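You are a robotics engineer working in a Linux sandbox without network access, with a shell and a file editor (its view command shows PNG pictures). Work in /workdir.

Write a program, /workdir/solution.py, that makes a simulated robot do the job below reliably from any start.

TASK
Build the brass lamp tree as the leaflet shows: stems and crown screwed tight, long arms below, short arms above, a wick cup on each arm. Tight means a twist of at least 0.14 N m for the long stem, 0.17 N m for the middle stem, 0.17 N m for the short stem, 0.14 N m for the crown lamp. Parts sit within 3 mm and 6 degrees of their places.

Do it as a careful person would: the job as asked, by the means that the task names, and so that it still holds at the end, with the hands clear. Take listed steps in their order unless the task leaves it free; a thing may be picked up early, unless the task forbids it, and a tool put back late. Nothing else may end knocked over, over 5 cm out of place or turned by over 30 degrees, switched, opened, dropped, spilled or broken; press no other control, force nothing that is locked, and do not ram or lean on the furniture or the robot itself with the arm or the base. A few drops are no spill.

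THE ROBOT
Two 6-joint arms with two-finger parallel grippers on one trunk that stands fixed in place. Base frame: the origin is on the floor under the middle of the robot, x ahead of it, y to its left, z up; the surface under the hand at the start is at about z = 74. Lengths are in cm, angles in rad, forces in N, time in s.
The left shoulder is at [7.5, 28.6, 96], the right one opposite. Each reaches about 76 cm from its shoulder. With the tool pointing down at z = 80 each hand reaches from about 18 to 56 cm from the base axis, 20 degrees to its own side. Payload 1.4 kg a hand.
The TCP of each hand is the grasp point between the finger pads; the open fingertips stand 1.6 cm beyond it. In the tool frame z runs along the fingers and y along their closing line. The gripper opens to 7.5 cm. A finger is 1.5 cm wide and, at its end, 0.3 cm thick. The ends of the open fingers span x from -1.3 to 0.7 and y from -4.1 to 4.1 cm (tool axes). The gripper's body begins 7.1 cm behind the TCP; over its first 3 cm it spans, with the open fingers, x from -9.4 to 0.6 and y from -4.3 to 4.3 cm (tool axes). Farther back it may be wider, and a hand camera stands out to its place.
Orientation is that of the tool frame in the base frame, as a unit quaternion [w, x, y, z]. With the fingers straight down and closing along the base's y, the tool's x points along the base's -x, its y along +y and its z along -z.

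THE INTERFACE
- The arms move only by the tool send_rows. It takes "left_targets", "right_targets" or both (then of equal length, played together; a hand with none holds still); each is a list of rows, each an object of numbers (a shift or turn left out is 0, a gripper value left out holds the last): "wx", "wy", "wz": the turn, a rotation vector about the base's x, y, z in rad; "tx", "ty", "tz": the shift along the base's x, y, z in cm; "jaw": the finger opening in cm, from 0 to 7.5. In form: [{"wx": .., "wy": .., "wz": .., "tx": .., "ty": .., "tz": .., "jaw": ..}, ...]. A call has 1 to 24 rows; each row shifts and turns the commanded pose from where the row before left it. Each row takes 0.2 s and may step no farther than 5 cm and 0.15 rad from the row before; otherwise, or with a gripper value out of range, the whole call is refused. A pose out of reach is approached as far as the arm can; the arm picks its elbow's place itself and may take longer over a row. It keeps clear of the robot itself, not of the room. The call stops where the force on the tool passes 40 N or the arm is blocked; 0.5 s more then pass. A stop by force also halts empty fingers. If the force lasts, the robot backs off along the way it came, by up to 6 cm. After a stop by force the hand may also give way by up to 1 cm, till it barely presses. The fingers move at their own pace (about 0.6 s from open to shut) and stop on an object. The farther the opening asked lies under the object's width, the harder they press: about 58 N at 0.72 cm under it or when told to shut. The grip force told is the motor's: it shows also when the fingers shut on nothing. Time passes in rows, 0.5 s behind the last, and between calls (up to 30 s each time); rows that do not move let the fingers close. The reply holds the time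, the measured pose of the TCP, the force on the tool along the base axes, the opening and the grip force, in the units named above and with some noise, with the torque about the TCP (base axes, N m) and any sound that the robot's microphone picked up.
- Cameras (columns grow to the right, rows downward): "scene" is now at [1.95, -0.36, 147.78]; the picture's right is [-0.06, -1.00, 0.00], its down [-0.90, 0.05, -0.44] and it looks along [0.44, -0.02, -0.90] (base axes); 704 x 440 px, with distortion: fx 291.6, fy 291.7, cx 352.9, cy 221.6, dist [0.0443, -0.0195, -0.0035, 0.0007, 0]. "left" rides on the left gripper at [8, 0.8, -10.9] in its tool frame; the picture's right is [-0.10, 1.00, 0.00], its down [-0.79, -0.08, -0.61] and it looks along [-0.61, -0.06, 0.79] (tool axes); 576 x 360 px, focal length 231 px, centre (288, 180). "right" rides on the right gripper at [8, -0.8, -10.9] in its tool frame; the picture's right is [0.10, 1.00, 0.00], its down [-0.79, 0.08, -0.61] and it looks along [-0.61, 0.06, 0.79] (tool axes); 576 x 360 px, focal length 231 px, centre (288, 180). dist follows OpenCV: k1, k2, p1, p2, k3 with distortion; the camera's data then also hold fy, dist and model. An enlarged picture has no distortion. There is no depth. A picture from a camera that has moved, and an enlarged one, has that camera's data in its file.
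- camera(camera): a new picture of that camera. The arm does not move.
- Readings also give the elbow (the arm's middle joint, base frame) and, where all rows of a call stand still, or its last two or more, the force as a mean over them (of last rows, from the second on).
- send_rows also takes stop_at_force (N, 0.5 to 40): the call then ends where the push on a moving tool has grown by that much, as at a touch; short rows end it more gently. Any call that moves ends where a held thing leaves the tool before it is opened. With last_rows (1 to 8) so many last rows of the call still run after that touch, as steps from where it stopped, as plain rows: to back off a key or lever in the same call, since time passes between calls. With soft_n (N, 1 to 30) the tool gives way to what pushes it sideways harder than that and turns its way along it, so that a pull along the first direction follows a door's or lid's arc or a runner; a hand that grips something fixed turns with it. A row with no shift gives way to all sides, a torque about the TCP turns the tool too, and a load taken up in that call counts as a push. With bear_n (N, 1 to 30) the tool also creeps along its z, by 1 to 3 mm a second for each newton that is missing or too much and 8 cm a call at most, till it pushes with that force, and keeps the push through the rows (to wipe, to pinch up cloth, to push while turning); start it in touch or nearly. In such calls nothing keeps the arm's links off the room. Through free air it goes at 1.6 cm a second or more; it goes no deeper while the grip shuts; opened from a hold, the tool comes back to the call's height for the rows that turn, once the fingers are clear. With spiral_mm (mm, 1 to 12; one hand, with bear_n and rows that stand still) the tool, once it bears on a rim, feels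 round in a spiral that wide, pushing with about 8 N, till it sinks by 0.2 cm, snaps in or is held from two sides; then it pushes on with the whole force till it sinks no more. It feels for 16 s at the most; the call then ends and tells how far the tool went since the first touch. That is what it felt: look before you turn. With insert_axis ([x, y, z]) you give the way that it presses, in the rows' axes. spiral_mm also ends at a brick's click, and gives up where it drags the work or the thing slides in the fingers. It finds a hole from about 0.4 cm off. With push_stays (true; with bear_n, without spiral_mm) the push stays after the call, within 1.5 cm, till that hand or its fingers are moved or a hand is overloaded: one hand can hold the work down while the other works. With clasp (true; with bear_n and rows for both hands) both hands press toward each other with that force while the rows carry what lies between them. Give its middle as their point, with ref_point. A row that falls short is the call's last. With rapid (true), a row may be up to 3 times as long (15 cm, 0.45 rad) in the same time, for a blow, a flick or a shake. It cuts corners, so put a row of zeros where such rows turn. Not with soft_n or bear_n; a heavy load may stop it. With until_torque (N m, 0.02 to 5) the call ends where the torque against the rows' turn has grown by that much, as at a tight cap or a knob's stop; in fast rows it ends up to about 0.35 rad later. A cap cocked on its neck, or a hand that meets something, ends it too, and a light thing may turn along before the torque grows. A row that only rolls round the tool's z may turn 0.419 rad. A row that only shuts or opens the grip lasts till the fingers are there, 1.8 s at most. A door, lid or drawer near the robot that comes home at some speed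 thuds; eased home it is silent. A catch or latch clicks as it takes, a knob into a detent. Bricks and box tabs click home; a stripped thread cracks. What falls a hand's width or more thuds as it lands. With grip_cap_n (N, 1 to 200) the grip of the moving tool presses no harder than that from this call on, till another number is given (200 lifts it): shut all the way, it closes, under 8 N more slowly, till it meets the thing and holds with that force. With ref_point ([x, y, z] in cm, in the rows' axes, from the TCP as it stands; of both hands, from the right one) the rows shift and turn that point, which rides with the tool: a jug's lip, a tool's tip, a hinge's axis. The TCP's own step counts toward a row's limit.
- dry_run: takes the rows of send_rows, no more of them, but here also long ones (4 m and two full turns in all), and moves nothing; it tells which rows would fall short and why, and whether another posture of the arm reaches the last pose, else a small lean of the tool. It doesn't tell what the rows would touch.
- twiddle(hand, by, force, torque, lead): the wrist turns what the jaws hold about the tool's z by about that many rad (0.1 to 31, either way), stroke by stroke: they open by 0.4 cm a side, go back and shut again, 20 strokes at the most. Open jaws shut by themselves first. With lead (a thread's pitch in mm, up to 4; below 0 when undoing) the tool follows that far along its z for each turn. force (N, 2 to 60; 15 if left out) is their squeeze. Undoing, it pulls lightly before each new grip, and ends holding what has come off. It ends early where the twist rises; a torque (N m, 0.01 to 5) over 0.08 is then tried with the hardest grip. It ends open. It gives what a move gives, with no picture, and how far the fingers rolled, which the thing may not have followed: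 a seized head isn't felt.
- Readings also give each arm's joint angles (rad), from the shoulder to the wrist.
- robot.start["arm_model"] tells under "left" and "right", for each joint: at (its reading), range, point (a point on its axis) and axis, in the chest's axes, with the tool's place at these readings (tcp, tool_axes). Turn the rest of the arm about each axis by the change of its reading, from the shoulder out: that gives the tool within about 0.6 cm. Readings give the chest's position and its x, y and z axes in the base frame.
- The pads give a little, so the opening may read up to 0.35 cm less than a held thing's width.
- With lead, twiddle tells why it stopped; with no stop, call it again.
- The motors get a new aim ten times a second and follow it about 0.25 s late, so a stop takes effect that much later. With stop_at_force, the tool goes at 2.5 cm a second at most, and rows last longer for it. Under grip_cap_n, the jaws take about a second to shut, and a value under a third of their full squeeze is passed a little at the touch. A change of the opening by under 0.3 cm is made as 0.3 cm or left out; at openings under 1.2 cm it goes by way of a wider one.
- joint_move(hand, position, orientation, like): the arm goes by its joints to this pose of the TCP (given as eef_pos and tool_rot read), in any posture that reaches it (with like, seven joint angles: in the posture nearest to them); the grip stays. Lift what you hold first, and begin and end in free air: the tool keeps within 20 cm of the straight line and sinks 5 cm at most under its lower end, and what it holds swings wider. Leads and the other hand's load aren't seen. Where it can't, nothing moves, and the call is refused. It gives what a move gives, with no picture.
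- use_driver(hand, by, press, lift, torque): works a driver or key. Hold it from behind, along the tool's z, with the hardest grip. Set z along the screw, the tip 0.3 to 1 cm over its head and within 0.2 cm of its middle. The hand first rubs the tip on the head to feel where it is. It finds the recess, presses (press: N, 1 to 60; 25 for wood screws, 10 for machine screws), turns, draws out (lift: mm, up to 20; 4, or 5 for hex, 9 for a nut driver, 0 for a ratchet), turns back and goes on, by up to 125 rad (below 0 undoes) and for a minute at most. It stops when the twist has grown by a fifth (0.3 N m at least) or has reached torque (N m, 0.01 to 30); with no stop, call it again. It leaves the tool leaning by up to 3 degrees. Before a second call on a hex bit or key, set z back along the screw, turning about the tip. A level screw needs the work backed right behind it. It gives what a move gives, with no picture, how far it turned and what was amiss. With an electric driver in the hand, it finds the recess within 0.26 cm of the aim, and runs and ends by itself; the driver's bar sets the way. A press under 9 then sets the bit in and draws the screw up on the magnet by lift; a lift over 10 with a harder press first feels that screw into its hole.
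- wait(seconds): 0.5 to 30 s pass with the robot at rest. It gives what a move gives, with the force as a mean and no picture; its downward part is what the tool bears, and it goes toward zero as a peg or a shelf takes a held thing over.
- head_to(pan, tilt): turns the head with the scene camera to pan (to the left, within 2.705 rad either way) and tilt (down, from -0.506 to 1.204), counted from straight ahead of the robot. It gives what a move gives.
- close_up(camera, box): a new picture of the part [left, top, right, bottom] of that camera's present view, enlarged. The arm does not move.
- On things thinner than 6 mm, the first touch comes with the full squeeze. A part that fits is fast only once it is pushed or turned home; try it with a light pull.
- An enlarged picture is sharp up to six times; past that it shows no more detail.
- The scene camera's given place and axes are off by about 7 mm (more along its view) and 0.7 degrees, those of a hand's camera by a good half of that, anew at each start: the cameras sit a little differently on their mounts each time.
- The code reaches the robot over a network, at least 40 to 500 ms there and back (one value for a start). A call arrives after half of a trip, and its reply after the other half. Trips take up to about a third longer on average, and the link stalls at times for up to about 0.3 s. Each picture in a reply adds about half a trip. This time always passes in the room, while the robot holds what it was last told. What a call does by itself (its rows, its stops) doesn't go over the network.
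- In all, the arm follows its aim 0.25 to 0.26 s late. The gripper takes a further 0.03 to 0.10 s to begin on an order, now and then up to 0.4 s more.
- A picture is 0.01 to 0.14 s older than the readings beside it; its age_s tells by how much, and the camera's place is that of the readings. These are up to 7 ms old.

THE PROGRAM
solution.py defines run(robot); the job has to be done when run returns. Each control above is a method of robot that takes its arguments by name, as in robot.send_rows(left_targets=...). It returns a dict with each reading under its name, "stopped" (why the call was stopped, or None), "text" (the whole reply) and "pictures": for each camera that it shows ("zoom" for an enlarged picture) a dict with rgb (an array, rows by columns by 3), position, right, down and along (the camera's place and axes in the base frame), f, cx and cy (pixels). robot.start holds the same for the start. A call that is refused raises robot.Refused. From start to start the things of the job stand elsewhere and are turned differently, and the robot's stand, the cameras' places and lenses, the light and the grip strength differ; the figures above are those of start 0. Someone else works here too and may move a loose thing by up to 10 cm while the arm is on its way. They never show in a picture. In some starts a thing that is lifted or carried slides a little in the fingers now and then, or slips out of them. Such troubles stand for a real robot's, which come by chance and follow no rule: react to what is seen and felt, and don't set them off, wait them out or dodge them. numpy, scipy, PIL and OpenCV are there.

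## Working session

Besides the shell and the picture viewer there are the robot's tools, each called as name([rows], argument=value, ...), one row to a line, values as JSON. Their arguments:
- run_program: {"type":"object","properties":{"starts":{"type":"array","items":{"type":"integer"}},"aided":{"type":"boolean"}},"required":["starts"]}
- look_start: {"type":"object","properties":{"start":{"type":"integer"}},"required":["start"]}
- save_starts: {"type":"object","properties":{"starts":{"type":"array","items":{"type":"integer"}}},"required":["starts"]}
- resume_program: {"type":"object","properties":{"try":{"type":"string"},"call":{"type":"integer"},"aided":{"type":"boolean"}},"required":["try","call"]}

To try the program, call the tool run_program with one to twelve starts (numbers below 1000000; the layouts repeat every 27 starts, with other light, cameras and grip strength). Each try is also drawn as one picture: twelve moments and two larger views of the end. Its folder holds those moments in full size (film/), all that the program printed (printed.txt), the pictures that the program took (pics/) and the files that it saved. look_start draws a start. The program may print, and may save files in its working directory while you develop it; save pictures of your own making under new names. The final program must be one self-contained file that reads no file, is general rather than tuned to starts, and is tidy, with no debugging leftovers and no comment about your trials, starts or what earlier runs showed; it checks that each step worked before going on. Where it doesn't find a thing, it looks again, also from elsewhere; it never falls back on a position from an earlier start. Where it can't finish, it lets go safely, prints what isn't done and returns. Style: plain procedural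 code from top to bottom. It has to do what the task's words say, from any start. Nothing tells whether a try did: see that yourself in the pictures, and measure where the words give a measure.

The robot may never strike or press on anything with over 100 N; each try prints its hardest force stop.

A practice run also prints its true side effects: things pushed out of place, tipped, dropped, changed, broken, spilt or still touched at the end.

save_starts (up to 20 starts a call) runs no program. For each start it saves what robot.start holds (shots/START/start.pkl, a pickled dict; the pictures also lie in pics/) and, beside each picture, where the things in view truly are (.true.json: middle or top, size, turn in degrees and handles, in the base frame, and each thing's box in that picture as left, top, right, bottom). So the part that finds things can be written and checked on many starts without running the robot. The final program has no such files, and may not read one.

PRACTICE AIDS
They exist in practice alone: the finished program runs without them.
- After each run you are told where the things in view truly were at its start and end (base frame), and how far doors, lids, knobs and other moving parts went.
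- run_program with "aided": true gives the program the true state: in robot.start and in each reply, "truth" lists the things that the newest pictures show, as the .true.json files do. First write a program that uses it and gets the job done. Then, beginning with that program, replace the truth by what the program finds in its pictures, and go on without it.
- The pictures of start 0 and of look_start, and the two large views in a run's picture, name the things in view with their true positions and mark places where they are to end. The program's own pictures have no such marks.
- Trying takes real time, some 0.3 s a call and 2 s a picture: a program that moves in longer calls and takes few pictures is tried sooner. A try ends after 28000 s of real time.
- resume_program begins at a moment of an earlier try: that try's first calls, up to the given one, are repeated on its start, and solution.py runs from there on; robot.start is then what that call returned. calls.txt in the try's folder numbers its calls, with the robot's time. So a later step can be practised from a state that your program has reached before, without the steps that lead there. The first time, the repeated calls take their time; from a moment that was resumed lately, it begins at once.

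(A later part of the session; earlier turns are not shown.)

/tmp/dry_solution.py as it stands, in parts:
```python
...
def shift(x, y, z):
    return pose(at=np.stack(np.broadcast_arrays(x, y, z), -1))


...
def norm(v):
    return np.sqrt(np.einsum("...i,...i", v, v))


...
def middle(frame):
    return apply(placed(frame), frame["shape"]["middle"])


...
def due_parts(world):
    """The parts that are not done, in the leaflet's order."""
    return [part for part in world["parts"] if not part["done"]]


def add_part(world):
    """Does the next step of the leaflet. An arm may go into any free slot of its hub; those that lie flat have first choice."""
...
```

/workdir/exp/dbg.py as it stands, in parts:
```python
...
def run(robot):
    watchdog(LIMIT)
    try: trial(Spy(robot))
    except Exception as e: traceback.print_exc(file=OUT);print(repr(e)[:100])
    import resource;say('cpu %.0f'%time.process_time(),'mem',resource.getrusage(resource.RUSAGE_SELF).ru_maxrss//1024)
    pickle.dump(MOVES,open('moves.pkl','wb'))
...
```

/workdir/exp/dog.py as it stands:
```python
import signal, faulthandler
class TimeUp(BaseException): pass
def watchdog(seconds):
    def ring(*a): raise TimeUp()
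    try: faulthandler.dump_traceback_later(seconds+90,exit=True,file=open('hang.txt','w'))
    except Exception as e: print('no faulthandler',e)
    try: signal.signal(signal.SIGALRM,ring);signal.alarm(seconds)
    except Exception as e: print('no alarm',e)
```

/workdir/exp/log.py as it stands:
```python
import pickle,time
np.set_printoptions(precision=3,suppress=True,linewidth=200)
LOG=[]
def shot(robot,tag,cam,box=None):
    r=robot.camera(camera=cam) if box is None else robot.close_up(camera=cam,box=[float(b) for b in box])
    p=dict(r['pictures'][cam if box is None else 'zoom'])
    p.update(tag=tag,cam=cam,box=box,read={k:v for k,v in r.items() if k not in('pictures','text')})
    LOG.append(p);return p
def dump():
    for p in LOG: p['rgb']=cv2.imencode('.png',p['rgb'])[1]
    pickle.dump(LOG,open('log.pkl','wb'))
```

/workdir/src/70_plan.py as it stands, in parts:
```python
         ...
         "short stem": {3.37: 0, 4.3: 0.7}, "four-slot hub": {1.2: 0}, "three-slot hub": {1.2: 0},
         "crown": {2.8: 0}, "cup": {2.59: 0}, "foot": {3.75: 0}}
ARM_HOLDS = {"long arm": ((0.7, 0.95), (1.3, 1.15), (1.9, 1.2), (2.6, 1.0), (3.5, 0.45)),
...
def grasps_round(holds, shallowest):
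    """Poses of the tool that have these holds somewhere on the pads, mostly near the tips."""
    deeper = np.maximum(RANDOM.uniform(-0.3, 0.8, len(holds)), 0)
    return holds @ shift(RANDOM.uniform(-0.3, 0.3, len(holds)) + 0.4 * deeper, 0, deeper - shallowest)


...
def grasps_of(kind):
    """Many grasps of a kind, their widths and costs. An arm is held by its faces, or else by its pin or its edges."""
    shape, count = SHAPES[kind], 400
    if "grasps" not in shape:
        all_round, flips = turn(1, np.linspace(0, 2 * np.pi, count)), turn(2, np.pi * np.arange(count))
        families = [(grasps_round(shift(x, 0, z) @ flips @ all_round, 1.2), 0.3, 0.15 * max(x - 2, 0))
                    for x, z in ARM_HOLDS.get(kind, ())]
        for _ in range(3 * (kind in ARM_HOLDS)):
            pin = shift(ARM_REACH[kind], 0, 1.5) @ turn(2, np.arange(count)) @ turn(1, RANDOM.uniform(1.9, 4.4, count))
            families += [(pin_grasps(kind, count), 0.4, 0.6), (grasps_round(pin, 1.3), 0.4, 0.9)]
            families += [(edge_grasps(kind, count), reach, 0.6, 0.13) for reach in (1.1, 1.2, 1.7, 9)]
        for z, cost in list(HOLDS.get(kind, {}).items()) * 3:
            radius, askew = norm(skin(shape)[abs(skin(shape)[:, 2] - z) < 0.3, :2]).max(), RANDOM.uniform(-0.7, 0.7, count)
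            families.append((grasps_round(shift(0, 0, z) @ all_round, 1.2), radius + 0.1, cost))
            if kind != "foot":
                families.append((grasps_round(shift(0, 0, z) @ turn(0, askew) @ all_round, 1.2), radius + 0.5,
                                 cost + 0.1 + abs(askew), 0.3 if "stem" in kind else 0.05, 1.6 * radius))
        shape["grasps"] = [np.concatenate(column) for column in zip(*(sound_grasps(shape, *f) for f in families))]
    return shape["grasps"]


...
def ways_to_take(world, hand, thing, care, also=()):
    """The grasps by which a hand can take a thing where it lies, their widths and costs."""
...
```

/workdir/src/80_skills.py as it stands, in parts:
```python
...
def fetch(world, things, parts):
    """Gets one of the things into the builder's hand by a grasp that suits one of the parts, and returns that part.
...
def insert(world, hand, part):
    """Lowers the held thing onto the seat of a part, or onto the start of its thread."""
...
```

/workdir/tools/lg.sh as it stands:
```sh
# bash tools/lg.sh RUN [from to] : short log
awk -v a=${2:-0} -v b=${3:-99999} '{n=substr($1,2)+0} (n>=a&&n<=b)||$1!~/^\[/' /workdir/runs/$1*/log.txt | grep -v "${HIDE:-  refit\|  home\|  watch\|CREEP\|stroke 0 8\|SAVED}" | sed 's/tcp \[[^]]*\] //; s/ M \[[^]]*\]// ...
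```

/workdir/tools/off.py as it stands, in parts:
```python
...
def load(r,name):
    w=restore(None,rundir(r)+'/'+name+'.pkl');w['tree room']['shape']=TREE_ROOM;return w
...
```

```bash
cd /workdir && sed -i 's/    except Exception as e: traceback.print_exc(file=OUT)/    except BaseException as e: traceback.print_exc(file=OUT)/' exp/dbg.py && cat src/60_motion.py && for s in 55 64 61; do echo == $s; grep -n "TROUBLE\|SITE" runs/030_start$s*/log.txt | head -6; done
```

```text
# ---------------------------------------------------------------- moving the arms
# An arm's errors are the offsets of its joints' readings, the shift and turn of its shoulder, and how much
# each joint sags. Besides, friction leaves each joint short of its aim by bias + way * friction, which is
# added to the aims and learnt anew from every move.

USUAL_ERRORS = np.r_[0, 0, 0, 0, 0, -0.01, 0, 0, -0.1, 0, -0.013, 0, 0, 2.2e-4, 0.4e-4, 5.4e-4, 8e-4, 0]
ERROR_SPREADS = np.r_[0.007, 0.004, 0.005, 0.04, 0.03, 0.04, 1.4, 1, 0.3, 0.004, 0.005, 0.015, np.full(6, 1e-4)]
FRICTION = np.array([0.0075, 0.0045, 0.005, 0.017, 0.014, 0.0135])
FRICTION_BY_LEVER = np.array([0, 5.2e-4, 5.5e-4, 2e-4, 6e-4, 0])
USUAL_BIAS = np.array([0, -0.003, -0.0035, -0.001, 0, 0.003])
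STIFFNESS = np.array([7000, 7000, 7000, 950, 900, 1000])
JOINT_SCATTER = np.array([0.002, 0.0025, 0.003, 0.002, 0.0015, 0.002])
PARKED = {side: np.array([1.5 * sign, 0, 1.55, 1.3, 0, 0]) for side, sign in SIDE.items()}


def check(worked, trouble):
    """A step that fails raises RuntimeError; the robot then looks again and plans anew."""
    if not worked:
        raise RuntimeError(trouble)


def read_joints(reply, side):
    """Joint angles, made finer with the tool pose that is read beside them."""
    j, s = reply[side + "_joint angles"], SIDE[side]
    q = np.array([-s * j[0], j[1], j[3], j[4], s * (j[5] - np.pi / 2), -s * j[6]])
    T = pose(Rotation.from_quat(np.roll(reply[side + "_tool_rot"], -1)).as_matrix(), reply[side + "_eef_pos"])
    weights = np.repeat([0.06, 0.6], 3)
    J = jacobian(SHOULDERS[side], q) * weights[:, None]
    return q + np.linalg.solve(J.T @ J + np.eye(6), J.T @ (weights * difference(T, forward(SHOULDERS[side], q))))


def jacobian_at(base, q, point):
    """How the joints move and turn a point of the tool."""
    J = jacobian(base, q)
    J[:3] += np.cross(J[3:].T, forward(base, q)[:3, :3] @ point).T
    return J


def sag_levers(q):
    return -jacobian_at(np.eye(4), q, (-4, 0, -9))[2]


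def make_hand(robot, side):
    """A hand is the frame of its tool, with all that is known of its arm."""
    hand = {"robot": robot, "side": side, "parent": None, "held": None, "errors": USUAL_ERRORS.copy(),
            "bias": np.zeros(6), "friction": np.zeros(6), "reply": robot.start,
            "aim": forward(SHOULDERS[side], read_joints(robot.start, side))}
    hand["camera"] = {"T": camera_mount(side), "parent": hand, "name": side, "lens": robot.start["pictures"][side]}
    reset_base(hand)
    return hand


def reset_base(hand):
    """Drops the correction that pictures gave for the place where the hand was."""
    hand["base"] = nudged(SHOULDERS[hand["side"]], hand["errors"][6:12])
    take_readings(hand, hand["reply"])


def take_readings(hand, reply):
    read = read_joints(reply, hand["side"])
    offset = hand["errors"][:6] + hand["errors"][12:] * sag_levers(read)
    hand.update(q=read + offset, offset=offset, jaw=reply[hand["side"] + "_gripper_width"], reply=reply)
    hand["T"] = forward(hand["base"], hand["q"])
    arm = carry_balls(inverse(hand["T"]), arm_balls(hand["base"], hand["q"]))
    hand["shape"] = ball_shape(np.vstack([gripper_balls(hand["jaw"]), arm]))


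def learn_errors(hand, sightings):
    """Fits the arm's errors to sightings: joint readings, the tool's true pose and its covariance."""
    for _ in range(5):
        errors = hand["errors"]
        base = nudged(SHOULDERS[hand["side"]], errors[6:12])
        hessian = np.diag(ERROR_SPREADS ** -2)
        gradient = hessian @ (USUAL_ERRORS - errors)
        for read, T, covariance in sightings:
            q = read + errors[:6] + errors[12:] * sag_levers(read)
            J, by_base = jacobian(base, q), np.eye(6)
            by_base[:3, 3:] = np.cross(np.eye(3), T[:3, 3] - base[:3, 3]).T
            A = np.hstack([J, by_base, J * sag_levers(read)])
            miss = difference(T, forward(base, q))
            weight = np.linalg.inv(2 * covariance + np.diag(np.repeat([0.07, 0.003], 3) ** 2))
            weight /= np.sqrt(1 + miss @ weight @ miss / 12)
            hessian, gradient = hessian + A.T @ weight @ A, gradient + A.T @ weight @ miss
        hand["errors"] = errors + np.linalg.solve(hessian, gradient)
    reset_base(hand)


def joint_room(hand, q):
    """How far the nearest joint is from the end of its range, or from folding the hand onto the upper arm."""
    room = np.array(np.minimum(q - hand["offset"] - LOWEST, HIGHEST + hand["offset"] - q).min(-1))
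    folded = (room > 0) & (q[..., 2] + q[..., 3] > 2.8)
    if folded.any():
        frames = links(hand["base"], q[folded])
        outmost = apply(inverse(frames[1]) @ frames[-1], OUTMOST[:, :3])
        gap = norm(outmost - np.maximum(outmost[..., 2:], 0) * UP) - OUTMOST[:, 3]
        room[folded] = np.minimum(room[folded], (gap.min(-1) - 6.5) / 20)
    return room


def send(hand, steps, **options):
    """Sends the tool's aim through poses, and the jaws to openings. Tells why it was stopped, if it was."""
    for first in range(0, len(steps), 24):
        rows, aim = [], hand["aim"]
        for step in steps[first:first + 24]:
            if np.ndim(step):
                rows.append(dict(zip(("tx", "ty", "tz", "wx", "wy", "wz"), difference(step, aim).tolist())))
                aim = step
            else:
                rows.append({"jaw": float(step)})
        take_readings(hand, hand["robot"].send_rows(**{hand["side"] + "_targets": rows}, **options))
        if hand["reply"]["stopped"] or "out of reach" in hand["reply"]["text"]:
            hand["aim"] = forward(SHOULDERS[hand["side"]], hand["q"] - hand["offset"])
            return hand["reply"]["stopped"] or "out of reach"
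        hand["aim"] = aim
    return None


def restate_aim(hand):
    """Gives the arm its aim as a whole pose, since stops and many small steps leave it known only roughly."""
    if joint_room(hand, joints_for(SHOULDERS[hand["side"]], hand["aim"]) + hand["offset"]) > 0.08:
        quaternion = np.roll(Rotation.from_matrix(hand["aim"][:3, :3]).as_quat(), 1)
        with suppress(hand["robot"].Refused):
            take_readings(hand, hand["robot"].joint_move(hand=hand["side"], position=hand["aim"][:3, 3].tolist(), orientation=quaternion.tolist(),
                                                         like=hand["reply"][hand["side"] + "_joint angles"]))


def aims_through(hand, corners, pace=1.0):
    """Aims of the tool, a row apart, that take the joints' aims along straight lines through these corners."""
    base, aims = SHOULDERS[hand["side"]], []
    corners = np.clip([joints_for(base, hand["aim"]), *(corners - hand["offset"])], LOWEST - [0, 0, 0.05, 0, 0, 0], HIGHEST)
    for a, b in zip(corners, corners[1:]):
        J = jacobian(base, np.linspace(a, b, 9))
        count = int(max(norm(J[:, :3] @ (b - a)).max() / 4.6, norm(J[:, 3:] @ (b - a)).max() / 0.14) / pace) + 1
        aims += list(forward(base, np.linspace(a, b, count + 1)[1:]))
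    return aims


def droop(hand, q, carrying=True):
    """How far the aims must lie from the joints to bear the arm and its load."""
    weight = WEIGHTS[hand["held"]["kind"]] * carrying if hand["held"] else 0
    return USUAL_BIAS + hand["bias"] + weight * jacobian(hand["base"], q)[2] / STIFFNESS


def follow(hand, path, pace=1.0, free=True, carrying=True, before=(), after=(), may_stop=False, **options):
    """Moves the joints through a path, making up for their friction; free says that the tool touches nothing."""
    corners, here, way = [], hand["q"], np.full(6, np.nan)
    for q in path:
        last_way, way = way, np.sign(q - here) * (abs(q - here) > 0.0005)
        lag = droop(hand, q, carrying) + way * (FRICTION + FRICTION_BY_LEVER * abs(sag_levers(q)) + hand["friction"])
        if np.any(way != last_way):
            corners.append(here + lag)
        corners.append(q + lag)
        last, here = here, q
    aims = aims_through(hand, corners, pace)
    stopped = send(hand, [*before, *aims, *after] + aims[-1:] * (1 + (abs(here - last).max() > 0.05)), rapid=pace > 1, **options)
    check(may_stop or not stopped, "the " + hand["side"] + " arm was stopped: " + str(stopped))
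    check(may_stop or abs(here - hand["q"]).max() < 0.25, "the " + hand["side"] + " arm does not follow")
    if free:
        surprise = np.clip(here - hand["q"], -0.03, 0.03) * abs(way) * 0.65
        surprise += 0.003 * way * (way * (hand["q"] - last) < np.minimum(0.0015, 0.4 * abs(here - last)))
        friction = np.clip(hand["friction"] + 0.3 * surprise * way, -0.006, 0.012)
        hand["bias"] = np.clip(hand["bias"] + surprise - way * (friction - hand["friction"]), -0.06, 0.06)
        hand["friction"] = friction


def glide(hand, goal, pace=0.3, **options):
    """Takes the tool straight to a pose."""
    step = difference(goal, hand["T"])
    count = int(max(norm(step[:3]) / 2, norm(step[3:]) / 0.13)) + 1
    follow(hand, [joints_for(hand["base"], nudged(hand["T"], step * (k + 1) / count)) for k in range(count)], pace, **options)


def set_jaws(hand, jaw, **options):
    """Aims the joints at where they stand, so that the arm neither presses nor springs, and moves the jaws."""
    aims = aims_through(hand, [hand["q"] + droop(hand, hand["q"], False)])
    send(hand, [*aims, aims[-1], jaw], **options)


def home_in(hand, goal, point=(0, 0, 0), within=(0.08, 0.08, 0.12), turned_within=0.012, tries=7):
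    """Brings the tool to a pose, most exactly at that point of it, by the joints that do it best."""
    weights = 1 / np.r_[within, np.full(3, turned_within)]
    choices = (np.arange(1, 64)[:, None] >> np.arange(6)) % 2
    for _ in range(tries):
        miss = weights * difference(goal @ shift(*point), hand["T"] @ shift(*point))
        if norm(miss[:3]) < 1 and norm(miss[3:]) < 2:
            break
        J = weights[:, None] * jacobian_at(hand["base"], hand["q"], point)
        steps = np.linalg.pinv(J * choices[:, None], 1e-3) @ miss
        cost = norm(steps @ J.T - miss) ** 2 + choices @ (0.3 * (norm(J.T) * JOINT_SCATTER) ** 2 + 0.02)
        follow(hand, [hand["q"] + np.clip(steps[np.argmin(cost)], -0.2, 0.2)])


== 55
2:[54 78s] SITE right [ 33.9 -13.8] D 32.7 crowd 3.4 cost 10.4 [ 37.  23. 109.] [42. 26. 94.] [23. 25. 99.]
28:[87 132s] TROUBLE the right arm was stopped: stopped in row 18 (right hand): the held thing left the tool; the commanded pose is now the measured one
143:[234 378s] TROUBLE the four-slot hub is not where it was
396:[556 883s] TROUBLE the right arm was stopped: stopped in row 8 (right hand): the held thing left the tool; the commanded pose is now the measured one
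1248:[1462 2227s] TROUBLE no grasp reaches the cup
1265:[1503 2266s] TROUBLE no grasp reaches the cup
== 64
4:[54 86s] SITE right [31.8 -7.6] D 33.3 crowd 1.2 cost 4.5 [ 41.  28. 104.] [ 33.  30. 106.] [ 25.  29. 106.]
345:[427 757s] TROUBLE the right arm was stopped: stopped in row 8 (right hand): the held thing left the tool; the commanded pose is now the measured one
373:[484 829s] TROUBLE the right arm was stopped: stopped in row 8 (right hand): the held thing left the tool; the commanded pose is now the measured one
1008:[1190 1933s] TROUBLE the right arm was stopped: stopped in row 7 (right hand): the held thing left the tool; the commanded pose is now the measured one
1087:[1289 2066s] TROUBLE the right arm was stopped: stopped in row 8 (right hand): the held thing left the tool; the commanded pose is now the measured one
1193:[1423 2264s] TROUBLE no grasp reaches the cup
== 61
2:[57 76s] SITE right [ 38.6 -23.9] D 32.5 crowd 3.7 cost 9.8 [ 30.  17. 104.] [48. 20. 94.] [ 17.  14. 102.]
60:[139 202s] TROUBLE no grasp reaches the long arm
67:[163 227s] TROUBLE no grasp reaches the long arm
71:[182 235s] TROUBLE no grasp reaches the long arm
75:[199 241s] TROUBLE no grasp reaches the long arm
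79:[216 247s] TROUBLE no grasp reaches the long arm
```

```bash
cd /workdir && cat src/35_arms.py | sed -n 1,111p; cat > /tmp/a.py <<'E'
exec(open('/workdir/tools/off.py').read())
for r,n in (('030_start55','t1462'),('030_start64','t1423'),('030_start61','t139')):
    w=load(r,n)
    print(r,w['builder']['side'],w['site'],[ (b['kind'],b['T'][:2,3].round(0)) for b in w['boards']])
    for t in w['loose']:
        print(' ',t['kind'],middle(t).round(1),'up %.2f'%t['T'][2,2],t['troubles'],[(h['side'],round(norm((middle(t)-h['base'][:3,3])[:2])),len(ways_to_take(w,h,t,0)[0]),len(ways_to_take(w,h,t,0,[w['tree room']])[0])) for h in w['hands'].values()])
E
python /tmp/a.py
```

```text
# ---------------------------------------------------------------- the robot's arms
# Joints: base turn, shoulder, elbow, wrist pitch, wrist yaw, roll.

LOWEST = np.array([-2.5, -1.536, 0.30, -1.536, -1.536, -2.059])
HIGHEST = np.array([2.5, 2.06, 3.054, 1.536, 1.536, 2.059])
UPPER_ARM, FOREARM, FOREARM_BEND, WRIST = 26.4, 25.224, 0.2402, 7.4
WRIST_TO_TCP = np.array([4.4, 0, 16.63])
JOINT_AXES = np.array([(0, 0, 1), (0, 1, 0), (0, 1, 0), (0, 1, 0), (-1, 0, 0), (0, 0, 1)], float)
SHOULDERS = {side: shift(6, 30 * sign, 96) for side, sign in SIDE.items()}
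WIDE_OPEN = 7.5


def links(base, q):
    """The frames of the six joints and of the tool."""
    q = np.asarray(q, float)
    frames = [base @ turn(2, q[..., 0])]
    for step in (shift(2, 0, 0) @ turn(1, q[..., 1]), shift(0, 0, UPPER_ARM) @ turn(1, q[..., 2] - FOREARM_BEND),
                 shift(0, 0, FOREARM) @ turn(1, q[..., 3] + FOREARM_BEND), shift(0, 0, WRIST) @ turn(0, -q[..., 4]),
                 turn(2, q[..., 5]), shift(*WRIST_TO_TCP)):
        frames.append(frames[-1] @ step)
    return frames


def forward(base, q):
    return links(base, q)[-1]


def joints_for(base, T):
    """Joint angles for a tool pose; out of reach, the elbow's angle falls below its range."""
    T = inverse(base) @ T
    wrist = T[..., :3, 3] - T[..., :3, :3] @ WRIST_TO_TCP
    azimuth = np.arctan2(wrist[..., 1], wrist[..., 0])
    R = turn(2, -azimuth) @ T
    pitch = np.arctan2(R[..., 0, 2], R[..., 2, 2]) % (2 * np.pi)
    out, up = norm(wrist[..., :2]) - 2 - WRIST * np.sin(pitch), wrist[..., 2] - WRIST * np.cos(pitch)
    cosine = (out ** 2 + up ** 2 - UPPER_ARM ** 2 - FOREARM ** 2) / (2 * UPPER_ARM * FOREARM)
    bend = np.arccos(np.clip(cosine, -1, 1)) - np.maximum(cosine - 1, 0)
    shoulder = np.arctan2(out, up) - np.arctan2(FOREARM * np.sin(bend), UPPER_ARM + FOREARM * np.cos(bend))
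    return np.stack([azimuth, shoulder, bend + FOREARM_BEND, pitch - shoulder - bend - FOREARM_BEND,
                     np.arcsin(np.clip(R[..., 1, 2], -1, 1)), np.arctan2(R[..., 1, 0], R[..., 1, 1])], -1)


def jacobian(base, q):
    frames = links(base, q)
    axes = [frame[..., :3, :3] @ axis for frame, axis in zip(frames, JOINT_AXES)]
    return np.stack([np.concatenate([np.cross(axis, (frames[-1] - frame)[..., :3, 3]), axis], -1)
                     for frame, axis in zip(frames, axes)], -1)


def finger_balls():
    """Balls (x, y, z, radius) that fill a shut finger on the tool's +y side."""
    balls = []
    for z in (1.45, 1.1, 0.7, 0.25, -0.3, -0.95, -1.7, -2.6, -3.7, -5.0, -6.4):
        radius = np.interp(z, (-5, -2.9, -1.35, 1.5), (1.05, 0.62, 0.34, 0.15))
        back = np.interp(z, (-5, -4, -3, 0.12, 1.55), (-9.4, -6.3, -4.6, -1.85, -0.65))
        xs = np.linspace(back + radius, 0.68 - radius, int((0.68 - back) / (2 * radius + 0.08)) + 1)
        balls += [(x, radius, z, radius) for x in xs]
    return np.array(balls)


FINGER_BALLS = finger_balls()
PALM_BALLS = np.array([(x, y, -8.3, 1.4) for x in np.linspace(-8.2, -0.7, 5) for y in np.linspace(-3.1, 3.1, 4)]
                      + [(-4.4, 0, z, 3.1) for z in (-10.5, -13)] + [(-4.4, 0, -16.6, 3.8)]
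                      + [(x, 0, -11.8, 1.1) for x in np.arange(-0.5, 7, 1.4)] + [(7.7, y, -12.5, 2.05) for y in (-0.7, 0.7)])
OUTMOST = np.vstack([FINGER_BALLS[:4], PALM_BALLS[[0, 3, 16, 19, 22, -2, -1]]])
LINK_BALLS = {1: np.array([(0, 0, z, 4.8) for z in np.arange(2, 28, 4.0)]),
              2: np.array([(-5.8 * (1 - z / FOREARM), 0, z, 4.3) for z in np.arange(1, 26, 3.0)]),
              3: np.array([(0, 0, 3.7, 3.9), (-3.8, 0, 3.5, 3.4), (-4, 0, WRIST, 3.5), (-7, 0, WRIST, 3.5)])}
FINGER_EDGE = np.array([(-4.5, 0.16, -2.99), (-1.79, 0, 0.12), (-0.66, 0.01, 1.46), (-0.49, 0.01, 1.57),
                        (0.48, 0.01, 1.55), (0.59, 0.24, 1.48), (0.69, 0.67, -1.35), (0.76, 1.24, -2.93),
                        (0.78, 2.1, -5.04)])


def gripper_balls(jaw):
    finger = FINGER_BALLS + np.asarray(jaw)[..., None, None] * [0, 0.5, 0, 0]
    palm = np.broadcast_to(PALM_BALLS, np.shape(jaw) + PALM_BALLS.shape)
    return np.concatenate([finger, finger * [1, -1, 1, 1], palm], -2)


def carry_balls(T, balls):
    centres = apply(T, balls[..., :3])
    return np.concatenate([centres, np.broadcast_to(balls[..., 3:], centres.shape[:-1] + (1,))], -1)


def arm_balls(base, q):
    frames = links(base, q)
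    return np.concatenate([carry_balls(frames[k], balls) for k, balls in LINK_BALLS.items()], -2)


def ball_shape(balls):
    centre = balls[:, :3].mean(0)
    return {"solids": [], "balls": balls, "middle": centre, "radius": np.max(norm(balls[:, :3] - centre) + balls[:, 3]),
            "box": np.array([(balls[:, :3] - balls[:, 3:]).min(0), (balls[:, :3] + balls[:, 3:]).max(0)])}


def finger_outlines():
    """The edges of the open fingers that stand out against the room in their own camera."""
    rows = []
    for mirror in ((1, 1, 1), (1, -1, 1)):
        line = (FINGER_EDGE + [0, WIDE_OPEN / 2, 0]) * mirror
        rows += [edge_rows(a + fractions(norm(b - a), 0.15)[:, None] * (b - a), unit(b - a), UP, -UP)
                 for a, b in zip(line, line[1:])]
    return {"solids": [], "edges": np.vstack(rows), "middle": np.zeros(3), "radius": 8}


def camera_mount(side):
    along, right = unit([-0.609, -0.0595 * SIDE[side], 0.791]), unit([-0.0972 * SIDE[side], 0.9953, 0])
    down = unit(np.cross(along, right))
    return pose(np.c_[np.cross(down, along), down, along], (8.0, 0.78 * SIDE[side], -10.93))


030_start55 right [ 33.878 -13.792] [('rack', array([ 57., -32.])), ('peg board', array([59., 20.]))]
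  cup [ 50.2 -29.9  75.5] up -0.99 1 [('left', 74, 0, 0), ('right', 45, 0, 0)]
030_start64 right [31.795 -7.587] [('rack', array([ 52., -33.])), ('peg board', array([53., 20.]))]
  cup [ 40.9 -38.4  75.4] up 0.41 1 [('left', 78, 0, 0), ('right', 35, 289, 266)]
  cup [ 60.9 -15.1  75.5] up -0.99 1 [('left', 72, 0, 0), ('right', 56, 0, 0)]
030_start61 right [ 38.558 -23.938] [('rack', array([ 61., -30.])), ('peg board', array([63., 21.]))]
  three-slot hub [55.4 23.8 74.9] up 1.00 0 [('left', 49, 190, 207), ('right', 72, 0, 0)]
  four-slot hub [42.7 11.9 74.9] up 1.00 0 [('left', 41, 254, 244), ('right', 55, 100, 78)]
  cup [36.9 -1.3 75.5] up 1.00 0 [('left', 44, 367, 337), ('right', 41, 416, 292)]
  cup [37.4 -8.  75.5] up 1.00 0 [('left', 50, 319, 96), ('right', 37, 414, 111)]
  long arm [ 57.8 -34.9  75.8] up 1.00 0 [('left', 84, 0, 0), ('right', 52, 409, 107)]
  long arm [46.  -6.2 75.4] up 0.99 0 [('left', 54, 192, 138), ('right', 46, 438, 70)]
  cup [ 40.4 -39.6  75.5] up 1.00 0 [('left', 78, 0, 0), ('right', 35, 408, 91)]
  short arm [ 34.8 -39.1  75.2] up 0.97 0 [('left', 76, 0, 0), ('right', 30, 384, 34)]
  short stem [ 52.7 -13.8  75.1] up 0.03 0 [('left', 64, 20, 18), ('right', 49, 135, 66)]
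  long arm [70.  -9.3 75.4] up 0.99 0 [('left', 75, 0, 0), ('right', 67, 36, 124)]
  long stem [64.1  6.3 75.3] up -0.11 0 [('left', 63, 54, 64), ('right', 68, 19, 18)]
  middle stem [49.1  6.2 75.1] up -0.04 0 [('left', 49, 190, 193), ('right', 55, 119, 111)]
  long arm [ 71.2 -44.8  75.4] up 0.99 0 [('left', 100, 0, 0), ('right', 67, 32, 12)]
  foot [57.3 -4.3 76.4] up 1.00 0 [('left', 62, 119, 126), ('right', 57, 303, 219)]
  cup [ 51.6 -55.2  75.5] up 1.00 0 [('left', 97, 0, 0), ('right', 52, 247, 230)]
  short arm [ 55.7 -45.9  74.7] up 0.00 0 [('left', 91, 0, 0), ('right', 52, 84, 104)]
  crown [73.3 24.9 76.8] up 1.00 0 [('left', 67, 20, 25), ('right', 86, 0, 0)]
  cup [ 40.3 -47.3  75.5] up 1.00 0 [('left', 85, 0, 0), ('right', 38, 414, 318)]
  cup [ 47.9 -40.1  75.6] up 1.00 0 [('left', 82, 0, 0), ('right', 43, 380, 192)]
  cup [37.6 20.6 75.6] up 1.00 0 [('left', 33, 397, 410), ('right', 59, 104, 104)]
  short arm [42.1 27.  75.4] up 0.96 0 [('left', 36, 378, 396), ('right', 67, 74, 53)]
```

```bash
cd /workdir && cat tools/vv.py; HIDE='  refit\|CREEP\|SAVED\|restate\|  home' W=130 bash tools/lg.sh 030_start55 1400 1470; HIDE='  refit\|CREEP\|SAVED\|restate\|  home' W=130 bash tools/lg.sh 030_start55 60 130
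```

```text
# python tools/vv.py cols width RUN:n,n,a-b ...   (first snap of each call; n+ for the last)
import os,sys,glob,cv2
sys.path.insert(0,'/workdir/tools');from plot import grid
ims=[];W=int(sys.argv[2])
for a in sys.argv[3:]:
    r,ns=a.split(':');d=sorted(glob.glob('/workdir/runs/'+r.replace('_','_start')))[-1]
    for s in ns.split(','):
        k=-1 if s[-1]=='+' else 0;t=[int(x) for x in s.strip('+').split('-')]
        for n in range(t[0],t[-1]+1):
            f=sorted(glob.glob(d+'/v%04d_*'%n),key=os.path.getmtime)
            if f: ims.append(cv2.resize(cv2.imread(f[k]),(W,W*5//8),interpolation=cv2.INTER_AREA))
grid(ims,min(int(sys.argv[1]),len(ims)),'/workdir/pics/m.png')
[1400 2152s] INSERT cup lean 15
[1405 2156s] thing cup 3 0.73 first 0.74 n 1 [ 1.2 -0.4 -1.1] [ 4. 17. 2.]
[1405 2156s] watch 3 0.79 [0.87 0.81 0.69] [235. 199. 123.]
[1412 2163s] thing cup 3 0.81 first 0.81 n 1 [-0.2 0. -0.3] [ -3. -14. -1.]
[1412 2163s] watch 3 0.79 [0.86 0.82 0.75] [235. 191. 143.]
[1412 2163s] over [-0.4 0.6 6. ] [-10. -27. -3.] jaw 3.76 F [0.0, 0.2, -1.7]
[1413 2168s] down [-1.2 1. -6.9] [-17. 29. -2.] jaw 3.76 F [-3.7, -0.1, -1.4]
[1414 2170s] pushed [ -0.7 1. -10.3] [ 1. -2. 1.] jaw 3.76 F [3.8, -0.1, 4.4]
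[1417 2170s] thing cup 3 0.82 first 0.82 n 1 [ 0.6 -0.1 -0.2] [ 3. 16. 1.]
[1417 2170s] watch 3 0.80 [0.86 0.85 0.76] [234. 197. 136.]
[1417 2170s] seen [-0.2 0.6 -9.8] [ 5. 13. 9.] jaw 3.76 F [3.8, -0.1, 4.4]
[1422 2175s] thing cup 3 0.79 first 0.79 n 1 [-0.4 0.3 0.6] [ 8. -10. 1.]
[1422 2175s] watch 3 0.79 [0.89 0.77 0.73] [256. 243. 156.]
[1422 2175s] SEAT cup [ 0.1 0.6 -0.1] [12. 2. 10.]
[1422 2175s] PICK the cup right [67.1 1.8 75.5] up 1.00 w 3.90 lean 61 cost 0.91
[1425 2184s] thing cup 1 0.76 first 0.77 n 1 [-0.2 0.8 0.2] [ 1. 4. -2.]
[1428 2187s] thing cup 1 0.77 first 0.79 n 1 [ 1.4 -2. 1.1] [-2. -1. 9.]
[1433 2194s] jaw 3.82
[1435 2196s] thing cup 1 0.64 first 0.61 n 25 [0.6 0.2 0.1] [-82. 26. -46.]
[1437 2201s] INSERT cup lean 63
[1442 2205s] thing cup 3 0.71 first 0.72 n 1 [-0.3 -0.3 0.2] [ -9. -23. 16.]
[1442 2205s] watch 3 0.75 [0.64 0.87 0.7 ] [136. 152. 227.]
[1448 2211s] thing cup 3 0.68 first 0.68 n 1 [-0.1 -0.2 -0.2] [ 1. -4. -2.]
[1448 2211s] watch 3 0.77 [0.63 0.84 0.68] [136. 140. 241.]
[1452 2214s] thing cup 3 0.68 first 0.68 n 17 [-0.1 0.1 0. ] [80. -1. 54.]
[1452 2214s] watch 3 0.77 [0.61 0.85 0.67] [136. 142. 245.]
[1452 2214s] over [-0.1 0.4 5.1] [ -2. -14. -95.] jaw 3.82 F [-2.0, 0.2, -2.0]
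[1453 2219s] down [-0.5 -1.1 -6.2] [ -5. 21. -99.] jaw 3.82 F [-1.5, 0.0, 0.6]
[1454 2221s] pushed [ 0.5 -2.2 -10.3] [-0. -4. -8.] jaw 3.82 F [-5.7, 2.8, -1.5]
[1457 2221s] thing cup 3 0.68 first 0.66 n 8 [-0.3 -0.1 0.5] [-1. -1. 0.]
[1457 2221s] watch 3 0.76 [0.57 0.87 0.7 ] [136. 141. 263.]
[1457 2221s] seen [ 0.3 -0.3 -9.6] [ 2. -13. -18.] jaw 3.82 F [-5.7, 2.8, -1.5]
[1462 2227s] thing cup 3 0.66 first 0.66 n 4 [-0.1 -0.3 0.3] [-4. -9. -0.]
[1462 2227s] watch 3 0.76 [0.72 0.82 0.64] [261. 175. 306.]
[1462 2227s] SEAT cup [0.5 0.1 0.3] [-12. -6. -19.]
[1462 2227s] TROUBLE no grasp reaches the cup
[64 94s] jaw 3.8
[66 96s] thing cup 1 0.83 first 0.83 n 1 [ 0.3 0.7 -0.5] [-28. 0. -0.]
[66 96s] SET DOWN [ 32.5 -50.1 74. ] up 1.00
[69 102s] thing cup 1 0.84 first 0.84 n 1 [ 0. 0.1 -0. ] [-5. 1. -0.]
[74 110s] thing cup 1 0.87 first 0.87 n 1 [-0. 0.6 0.7] [-4. 8. -1.]
[74 110s] PICK the cup right [ 39.1 -21.3 75.5] up 1.00 w 3.90 lean 4 cost 1.64
[78 118s] thing cup 1 0.87 first 0.88 n 1 [-1.3 0.2 0. ] [-4. 5. -0.]
[80 119s] thing cup 1 0.87 first 0.88 n 1 [ 1.2 -0.8 0.1] [-4. 0. 0.]
[84 125s] jaw 3.56
[86 127s] thing cup 1 0.85 first 0.85 n 1 [-0.2 0.1 -0.6] [-5. -8. -0.]
[86 127s] SET DOWN [ 46.6 -26.2 74. ] up 1.00
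[87 132s] STOPPED send_rows stopped in row 18 (right hand): the held thing left the tool; the commanded pose is now the measured o
[87 132s] TROUBLE the right arm was stopped: stopped in row 18 (right hand): the held thing left the tool; the commanded pose is n
[104 141s] SURVEY ['cup'] [('cup', ([ 50., -30., 75.]), (0.84))] [[84. 46. 75.]]
[106 149s] closer cup [ 50.2 -29.9 75.5] 0.81 [0.93 0.85] [134. 169.] low 73.98
[106 149s] closer cup [ 50.2 -29.9 75.5] 0.84 [0.93 0.86] [134. 166.] low 73.98
[106 149s] PICK the short arm right [ 33.3 -24.7 75.2] up 0.96 w 0.50 lean 25 cost 1.63
[109 157s] thing short arm 1 0.87 first 0.87 n 1 [-0.4 -0.2 0.4] [ 1. -3. 5.]
[111 158s] thing short arm 1 0.86 first 0.86 n 1 [-0.4 0.3 0.5] [1. 0. 2.]
[118 167s] jaw 0.42
[120 169s] thing short arm 1 0.88 first 0.89 n 1 [-0.6 0.1 0.6] [ -2. -22. 1.]
[120 169s] SET DOWN [42.5 3.9 75.7] up 0.97
[124 177s] thing short arm 1 0.86 first 0.86 n 1 [-0.1 0. 0. ] [ 2. 9. -3.]
[129 184s] thing short arm 1 0.83 first 0.85 n 1 [ 2. -0.4 1.4] [ 6. 15. 4.]
[129 184s] PICK the foot right [52.4 -9. 76.4] up 1.00 w 2.58 lean 16 cost 0.03
```

```bash
cd /workdir && grep -n "closer cup" runs/030_start64*/log.txt | head; python tools/vv.py 2 576 030_55:106+ 030_64:1215-1235+
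```

```text
1024:[1231 1973s]   closer cup [ 40.9 -38.4  75.4] 0.80 [0.78 0.76] [306. 153.] low 73.89
1025:[1231 1973s]   closer cup [ 40.9 -38.4  75.4] 0.78 [0.78 0.76] [306. 155.] low 73.89
```

View /workdir/pics/m.png

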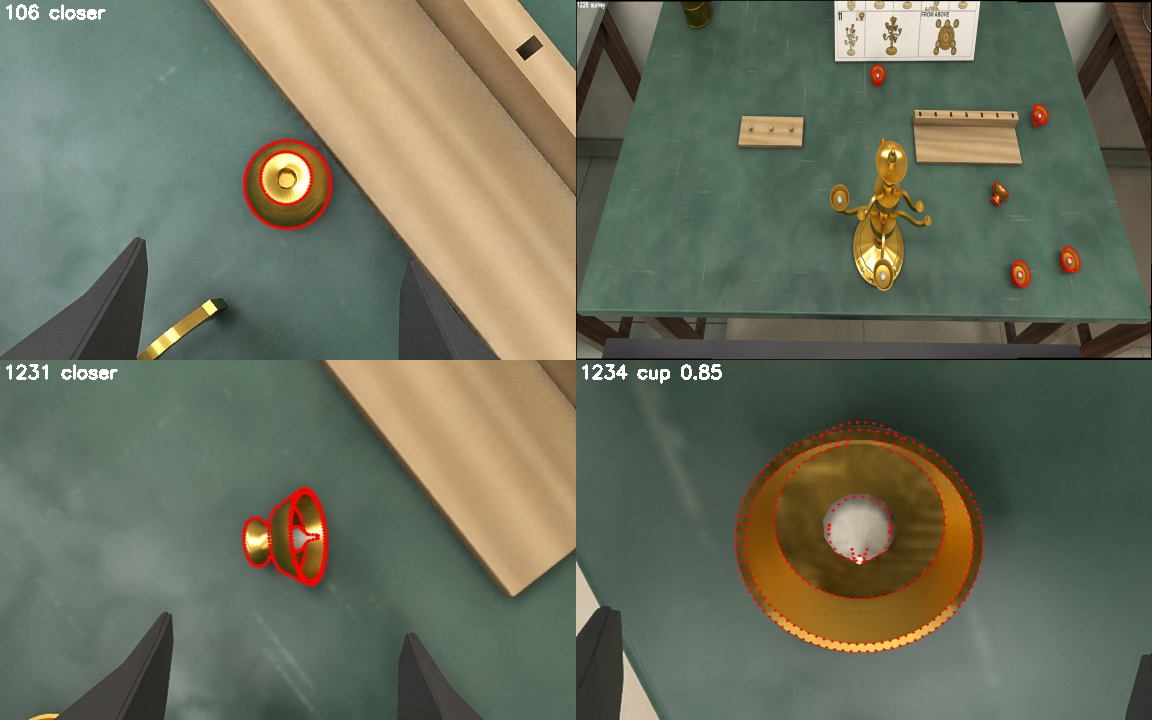

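```bash
cd /workdir && python - <<'E'
import sys;sys.path.insert(0,'tools');from ed import *
sub('"crown": {2.8: 0}, "cup": {2.59: 0}, "foot"','"crown": {2.8: 0, 0.24: 0.8}, "cup": {2.59: 0, 0.12: 0.8}, "foot"')
E
cat > /tmp/a.py <<'E'
exec(open('/workdir/tools/off.py').read())
def pick(w,p):
    t=p['thing'];print('  PICK',t['kind'],p['hand']['side'],middle(t).round(1),'up %.2f -> %.2f'%(t['T'][2,2],p['goal'][2,2]),'w %.2f cost %.2f'%(p['width'],p['cost']),'lean',np.degrees(np.arccos([-(t['T']@p['grasp'])[2,2],-(p['goal']@p['grasp'])[2,2]])).round(0),p['goal'][:2,3].round(0));w['cur']=t
def set_down(w,h,g): w['cur']['T']=g
for r,n,k in (('030_start55','t1462',0),('030_start64','t1423',1),('030_start64','t1423',0)):
  for _ in range(2):
    w=load(r,n);t0=time.time()
    try: fetch(w,[w['loose'][k]],due_parts(w)[:1])
    except RuntimeError as e: print(e)
    print(time.time()-t0)
_ma=move_aside
def move_aside(w,t):
    print('aside',t['kind'],middle(t).round(0));_ma(w,t)
for _ in range(2):
    w=load('030_start61','t139')
    try: add_part(w)
    except RuntimeError as e: print(e)
E
python /tmp/a.py
```

```text
  PICK cup right [ 50.2 -29.9  75.5] up -0.99 -> -0.99 w 2.04 cost 12.03 lean [11.  8.] [ 42. -43.]
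  PICK cup right [ 42.2 -43.   75.5] up -0.99 -> -0.99 w 2.04 cost 11.95 lean [6. 6.] [ 43. -32.]
  PICK cup right [ 42.8 -32.1  75.5] up -0.99 -> -0.99 w 2.04 cost 12.02 lean [5. 5.] [ 40. -52.]
  PICK cup right [ 40.5 -51.8  75.5] up -0.99 -> -0.99 w 2.04 cost 12.01 lean [19. 19.] [ 33. -52.]
  PICK cup right [ 32.8 -51.9  75.5] up -0.99 -> -0.99 w 2.04 cost 12.02 lean [5. 5.] [ 34. -49.]
  PICK cup right [ 34.1 -49.   75.5] up -0.99 -> -0.99 w 2.04 cost 12.22 lean [41. 41.] [ 35. -50.]
the cup does not come to hand
2.6973671913146973
  PICK cup right [ 50.2 -29.9  75.5] up -0.99 -> -0.99 w 2.04 cost 12.04 lean [10.  9.] [ 42. -38.]
  PICK cup right [ 42.  -37.9  75.5] up -0.99 -> -0.99 w 2.04 cost 12.04 lean [6. 6.] [ 34. -51.]
  PICK cup right [ 34.  -50.5  75.5] up -0.99 -> -0.99 w 2.04 cost 12.07 lean [6. 6.] [ 38. -44.]
  PICK cup right [ 37.9 -44.3  75.5] up -0.99 -> -0.99 w 2.04 cost 12.02 lean [1. 1.] [ 37. -49.]
  PICK cup right [ 36.6 -48.8  75.5] up -0.99 -> -0.99 w 2.04 cost 12.03 lean [7. 7.] [ 44. -36.]
  PICK cup right [ 43.4 -36.3  75.5] up -0.99 -> -0.99 w 2.04 cost 12.12 lean [6. 6.] [ 45. -47.]
the cup does not come to hand
2.702571153640747
  PICK cup right [ 60.9 -15.1  75.5] up -0.99 -> -0.99 w 2.04 cost 12.38 lean [39. 37.] [ 36. -32.]
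  PICK cup right [ 36.2 -32.3  75.5] up -0.99 -> -0.99 w 2.04 cost 12.11 lean [3. 3.] [ 32. -47.]
  PICK cup right [ 31.6 -47.5  75.5] up -0.99 -> -0.99 w 2.04 cost 12.17 lean [20. 20.] [ 30. -44.]
  PICK cup right [ 30.2 -44.2  75.5] up -0.99 -> -0.99 w 2.04 cost 12.11 lean [5. 5.] [ 41. -27.]
  PICK cup right [ 41.3 -27.1  75.5] up -0.99 -> -0.99 w 2.04 cost 12.09 lean [13. 13.] [ 34. -48.]
  PICK cup right [ 34.4 -47.8  75.5] up -0.99 -> -0.99 w 2.04 cost 12.08 lean [6. 6.] [ 35. -51.]
the cup does not come to hand
2.922295570373535
  PICK cup right [ 60.9 -15.1  75.5] up -0.99 -> -0.99 w 2.04 cost 12.34 lean [26. 24.] [ 39. -45.]
  PICK cup right [ 38.6 -45.5  75.5] up -0.99 -> -0.99 w 2.04 cost 12.11 lean [2. 2.] [ 37. -47.]
  PICK cup right [ 37.  -46.7  75.5] up -0.99 -> -0.99 w 2.04 cost 12.06 lean [6. 6.] [ 42. -48.]
  PICK cup right [ 41.8 -47.8  75.5] up -0.99 -> -0.99 w 2.04 cost 12.00 lean [6. 6.] [ 35. -52.]
  PICK cup right [ 34.9 -51.7  75.5] up -0.99 -> -0.99 w 2.04 cost 12.12 lean [19. 19.] [ 33. -50.]
  PICK cup right [ 33.4 -49.9  75.5] up -0.99 -> -0.99 w 2.04 cost 12.16 lean [7. 7.] [ 37. -27.]
the cup does not come to hand
2.5935051441192627
  PICK cup right [ 40.9 -38.4  75.4] up 0.41 -> 1.00 w 3.90 cost 0.13 lean [21. 47.] [ 30. -14.]
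0.10316801071166992
  PICK cup right [ 40.9 -38.4  75.4] up 0.41 -> 1.00 w 3.90 cost 0.10 lean [15. 53.] [ 30. -14.]
0.10204029083251953
  PICK foot right [57.3 -4.3 76.4] up 1.00 -> 1.00 w 2.58 cost 0.22 lean [27. 28.] [ 39. -24.]
  PICK foot right [57.3 -4.3 76.4] up 1.00 -> 1.00 w 2.58 cost 0.22 lean [27. 28.] [ 39. -24.]
```

```bash
cd /workdir && python - <<'E'
import sys;sys.path.insert(0,'tools');from ed import *
sub('''            families.append((grasps_round(shift(0, 0, z) @ all_round, 1.2), radius + 0.1, cost))
            if kind != "foot":''','''            from_below = np.maximum(all_round[:, 2, 2], 0) * (z < 0.5)
            families.append((grasps_round(shift(0, 0, z) @ all_round, 1.2), radius + 0.1, cost + from_below))
            if kind != "foot" and z > 0.5:''')
E
grep -n "def oddness" -A14 src/50_find.py; python /tmp/a.py;  HIDE='  refit\|CREEP\|SAVED\|restate\|  home\|thing' W=130 bash tools/lg.sh 030_start61 0 200
```

```text
149:def oddness(thing):
150-    """A small handicap for a thing that has fallen over."""
151-    return 0.07 * (thing["T"][..., 2, 2] < 0.9) * ("arm" not in thing["kind"] and "stem" not in thing["kind"])
152-
153-
154-def overlap(small, evidence, thing, pixels):
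155-    """1 where a thing's silhouette is just the patch of those pixels, less where either stands out."""
156-    corner = np.round(project(small, middle(thing))[0]).astype(int) - 110
157-    stamp = paint(np.zeros((221, 221), np.uint8), small, thing, 1, corner)
158-    window = cv2.getRectSubPix(evidence, (221, 221), (corner + 110.0).tolist())
159-    local = np.clip(pixels - corner, 0, 220)
160-    covered = cv2.dilate(stamp, None)[local[:, 1], local[:, 0]].sum()
161-    bare = -np.minimum(window, 0)[cv2.erode(stamp, None) > 0].sum()
162-    return covered / len(pixels), bare / max(stamp.sum(), 1)
163-
  PICK cup right [ 50.2 -29.9  75.5] up -0.99 -> -0.99 w 2.04 cost 13.10 lean [10.  8.] [ 35. -48.]
  PICK cup right [ 35.2 -48.   75.5] up -0.99 -> -0.99 w 2.04 cost 12.85 lean [40. 40.] [ 34. -48.]
  PICK cup right [ 34.2 -48.6  75.5] up -0.99 -> -0.99 w 2.04 cost 12.99 lean [30. 30.] [ 44. -38.]
  PICK cup right [ 43.6 -38.2  75.5] up -0.99 -> -0.99 w 2.04 cost 12.97 lean [56. 56.] [ 41. -32.]
  PICK cup right [ 41.  -32.3  75.5] up -0.99 -> -0.99 w 2.04 cost 12.94 lean [23. 23.] [ 38. -43.]
  PICK cup right [ 38.1 -43.4  75.5] up -0.99 -> -0.99 w 2.04 cost 12.99 lean [14. 14.] [ 40. -45.]
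the cup does not come to hand
2.878829002380371
  PICK cup right [ 50.2 -29.9  75.5] up -0.99 -> -0.99 w 2.04 cost 12.99 lean [38. 40.] [ 45. -40.]
  PICK cup right [ 44.4 -39.6  75.5] up -0.99 -> -0.99 w 2.04 cost 13.05 lean [5. 5.] [ 37. -35.]
  PICK cup right [ 36.7 -34.5  75.5] up -0.99 -> -0.99 w 2.04 cost 12.93 lean [24. 24.] [ 38. -51.]
  PICK cup right [ 37.9 -51.1  75.5] up -0.99 -> -0.99 w 2.04 cost 12.90 lean [38. 38.] [ 38. -47.]
  PICK cup right [ 38.4 -46.4  75.5] up -0.99 -> -0.99 w 2.04 cost 12.90 lean [14. 14.] [ 43. -31.]
  PICK cup right [ 43.  -31.1  75.5] up -0.99 -> -0.99 w 2.04 cost 13.02 lean [6. 6.] [ 43. -45.]
the cup does not come to hand
2.646827220916748
  PICK cup right [ 60.9 -15.1  75.5] up -0.99 -> -0.99 w 2.04 cost 13.11 lean [43. 44.] [ 39. -50.]
  PICK cup right [ 39.1 -50.   75.5] up -0.99 -> -0.99 w 2.04 cost 12.95 lean [55. 55.] [ 35. -44.]
  PICK cup right [ 35.3 -43.7  75.5] up -0.99 -> -0.99 w 2.04 cost 13.11 lean [18. 18.] [ 38. -26.]
  PICK cup right [ 38.  -26.   75.5] up -0.99 -> -0.99 w 2.04 cost 12.99 lean [19. 19.] [ 40. -27.]
  PICK cup right [ 40.2 -27.4  75.5] up -0.99 -> -0.99 w 2.04 cost 12.97 lean [13. 13.] [ 41. -49.]
  PICK cup right [ 41.1 -49.2  75.5] up -0.99 -> -0.99 w 2.04 cost 13.07 lean [4. 4.] [ 32. -46.]
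the cup does not come to hand
2.8011107444763184
  PICK cup right [ 60.9 -15.1  75.5] up -0.99 -> -0.99 w 2.04 cost 13.04 lean [46. 45.] [ 38. -49.]
  PICK cup right [ 38.1 -48.8  75.5] up -0.99 -> -0.99 w 2.04 cost 13.01 lean [32. 32.] [ 39. -50.]
  PICK cup right [ 38.8 -49.9  75.5] up -0.99 -> -0.99 w 2.04 cost 12.98 lean [5. 5.] [ 36. -52.]
  PICK cup right [ 36.1 -51.7  75.5] up -0.99 -> -0.99 w 2.04 cost 13.05 lean [46. 46.] [ 41. -29.]
  PICK cup right [ 41.5 -29.3  75.5] up -0.99 -> -0.99 w 2.04 cost 13.00 lean [11. 11.] [ 34. -52.]
  PICK cup right [ 34.3 -51.8  75.5] up -0.99 -> -0.99 w 2.04 cost 12.99 lean [32. 32.] [ 37. -28.]
the cup does not come to hand
2.482893705368042
  PICK cup right [ 40.9 -38.4  75.4] up 0.41 -> 1.00 w 3.90 cost 0.22 lean [ 8. 72.] [ 30. -14.]
0.09780120849609375
  PICK cup right [ 40.9 -38.4  75.4] up 0.41 -> 1.00 w 3.90 cost 0.17 lean [14. 53.] [ 30. -14.]
0.11346292495727539
aside long arm [ 71. -45.  75.]
no grasp reaches the long arm
aside long arm [ 71. -45.  75.]
no grasp reaches the long arm
[57 76s] SITE right [ 38.6 -23.9] D 32.5 crowd 3.7 cost 9.8 [ 30. 17. 104.] [48. 20. 94.] [ 17. 14. 102.]
[57 76s] PICK the cup right [ 35. -23.8 75.5] up 1.00 w 3.90 lean 8 cost 1.02
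[65 90s] jaw 3.78
[67 92s] SET DOWN [ 40.4 -47.5 74. ] up 1.00
[75 105s] PICK the cup right [ 44.3 -29.9 75.5] up 1.00 w 3.90 lean 5 cost 1.14
[84 118s] jaw 3.55
[86 120s] SET DOWN [ 47.9 -40.3 74. ] up 1.00
[94 134s] PICK the cup right [ 49.1 -22.6 75.5] up 1.00 w 3.90 lean 34 cost 1.89
[104 148s] jaw 3.53
[106 150s] SET DOWN [37.4 20.5 74. ] up 1.00
[114 163s] PICK the short arm right [ 69.3 -30.5 75.1] up 0.96 w 0.59 lean 56 cost 4.59
[114 163s] NOPATH 1
[127 182s] jaw 0.46
[129 185s] SET DOWN [43.7 28.3 75.7] up 0.97
[129 185s] NOPATH 1
[139 202s] TROUBLE no grasp reaches the long arm
[160 218s] SURVEY ['short arm'] [('short arm', ([42., 27., 75.]), (0.79))] []
[163 227s] closer short arm [42.2 26.9 75.2] 0.88 [0.81 0.75] [277. 227.] low 73.96
[163 227s] closer short arm [42.2 26.9 75.2] 0.79 [0.81 0.75] [277. 227.] low 73.97
[163 227s] TROUBLE no grasp reaches the long arm
[182 235s] SURVEY [] [] []
[182 235s] TROUBLE no grasp reaches the long arm
[199 241s] SURVEY [] [] []
[199 241s] TROUBLE no grasp reaches the long arm
```

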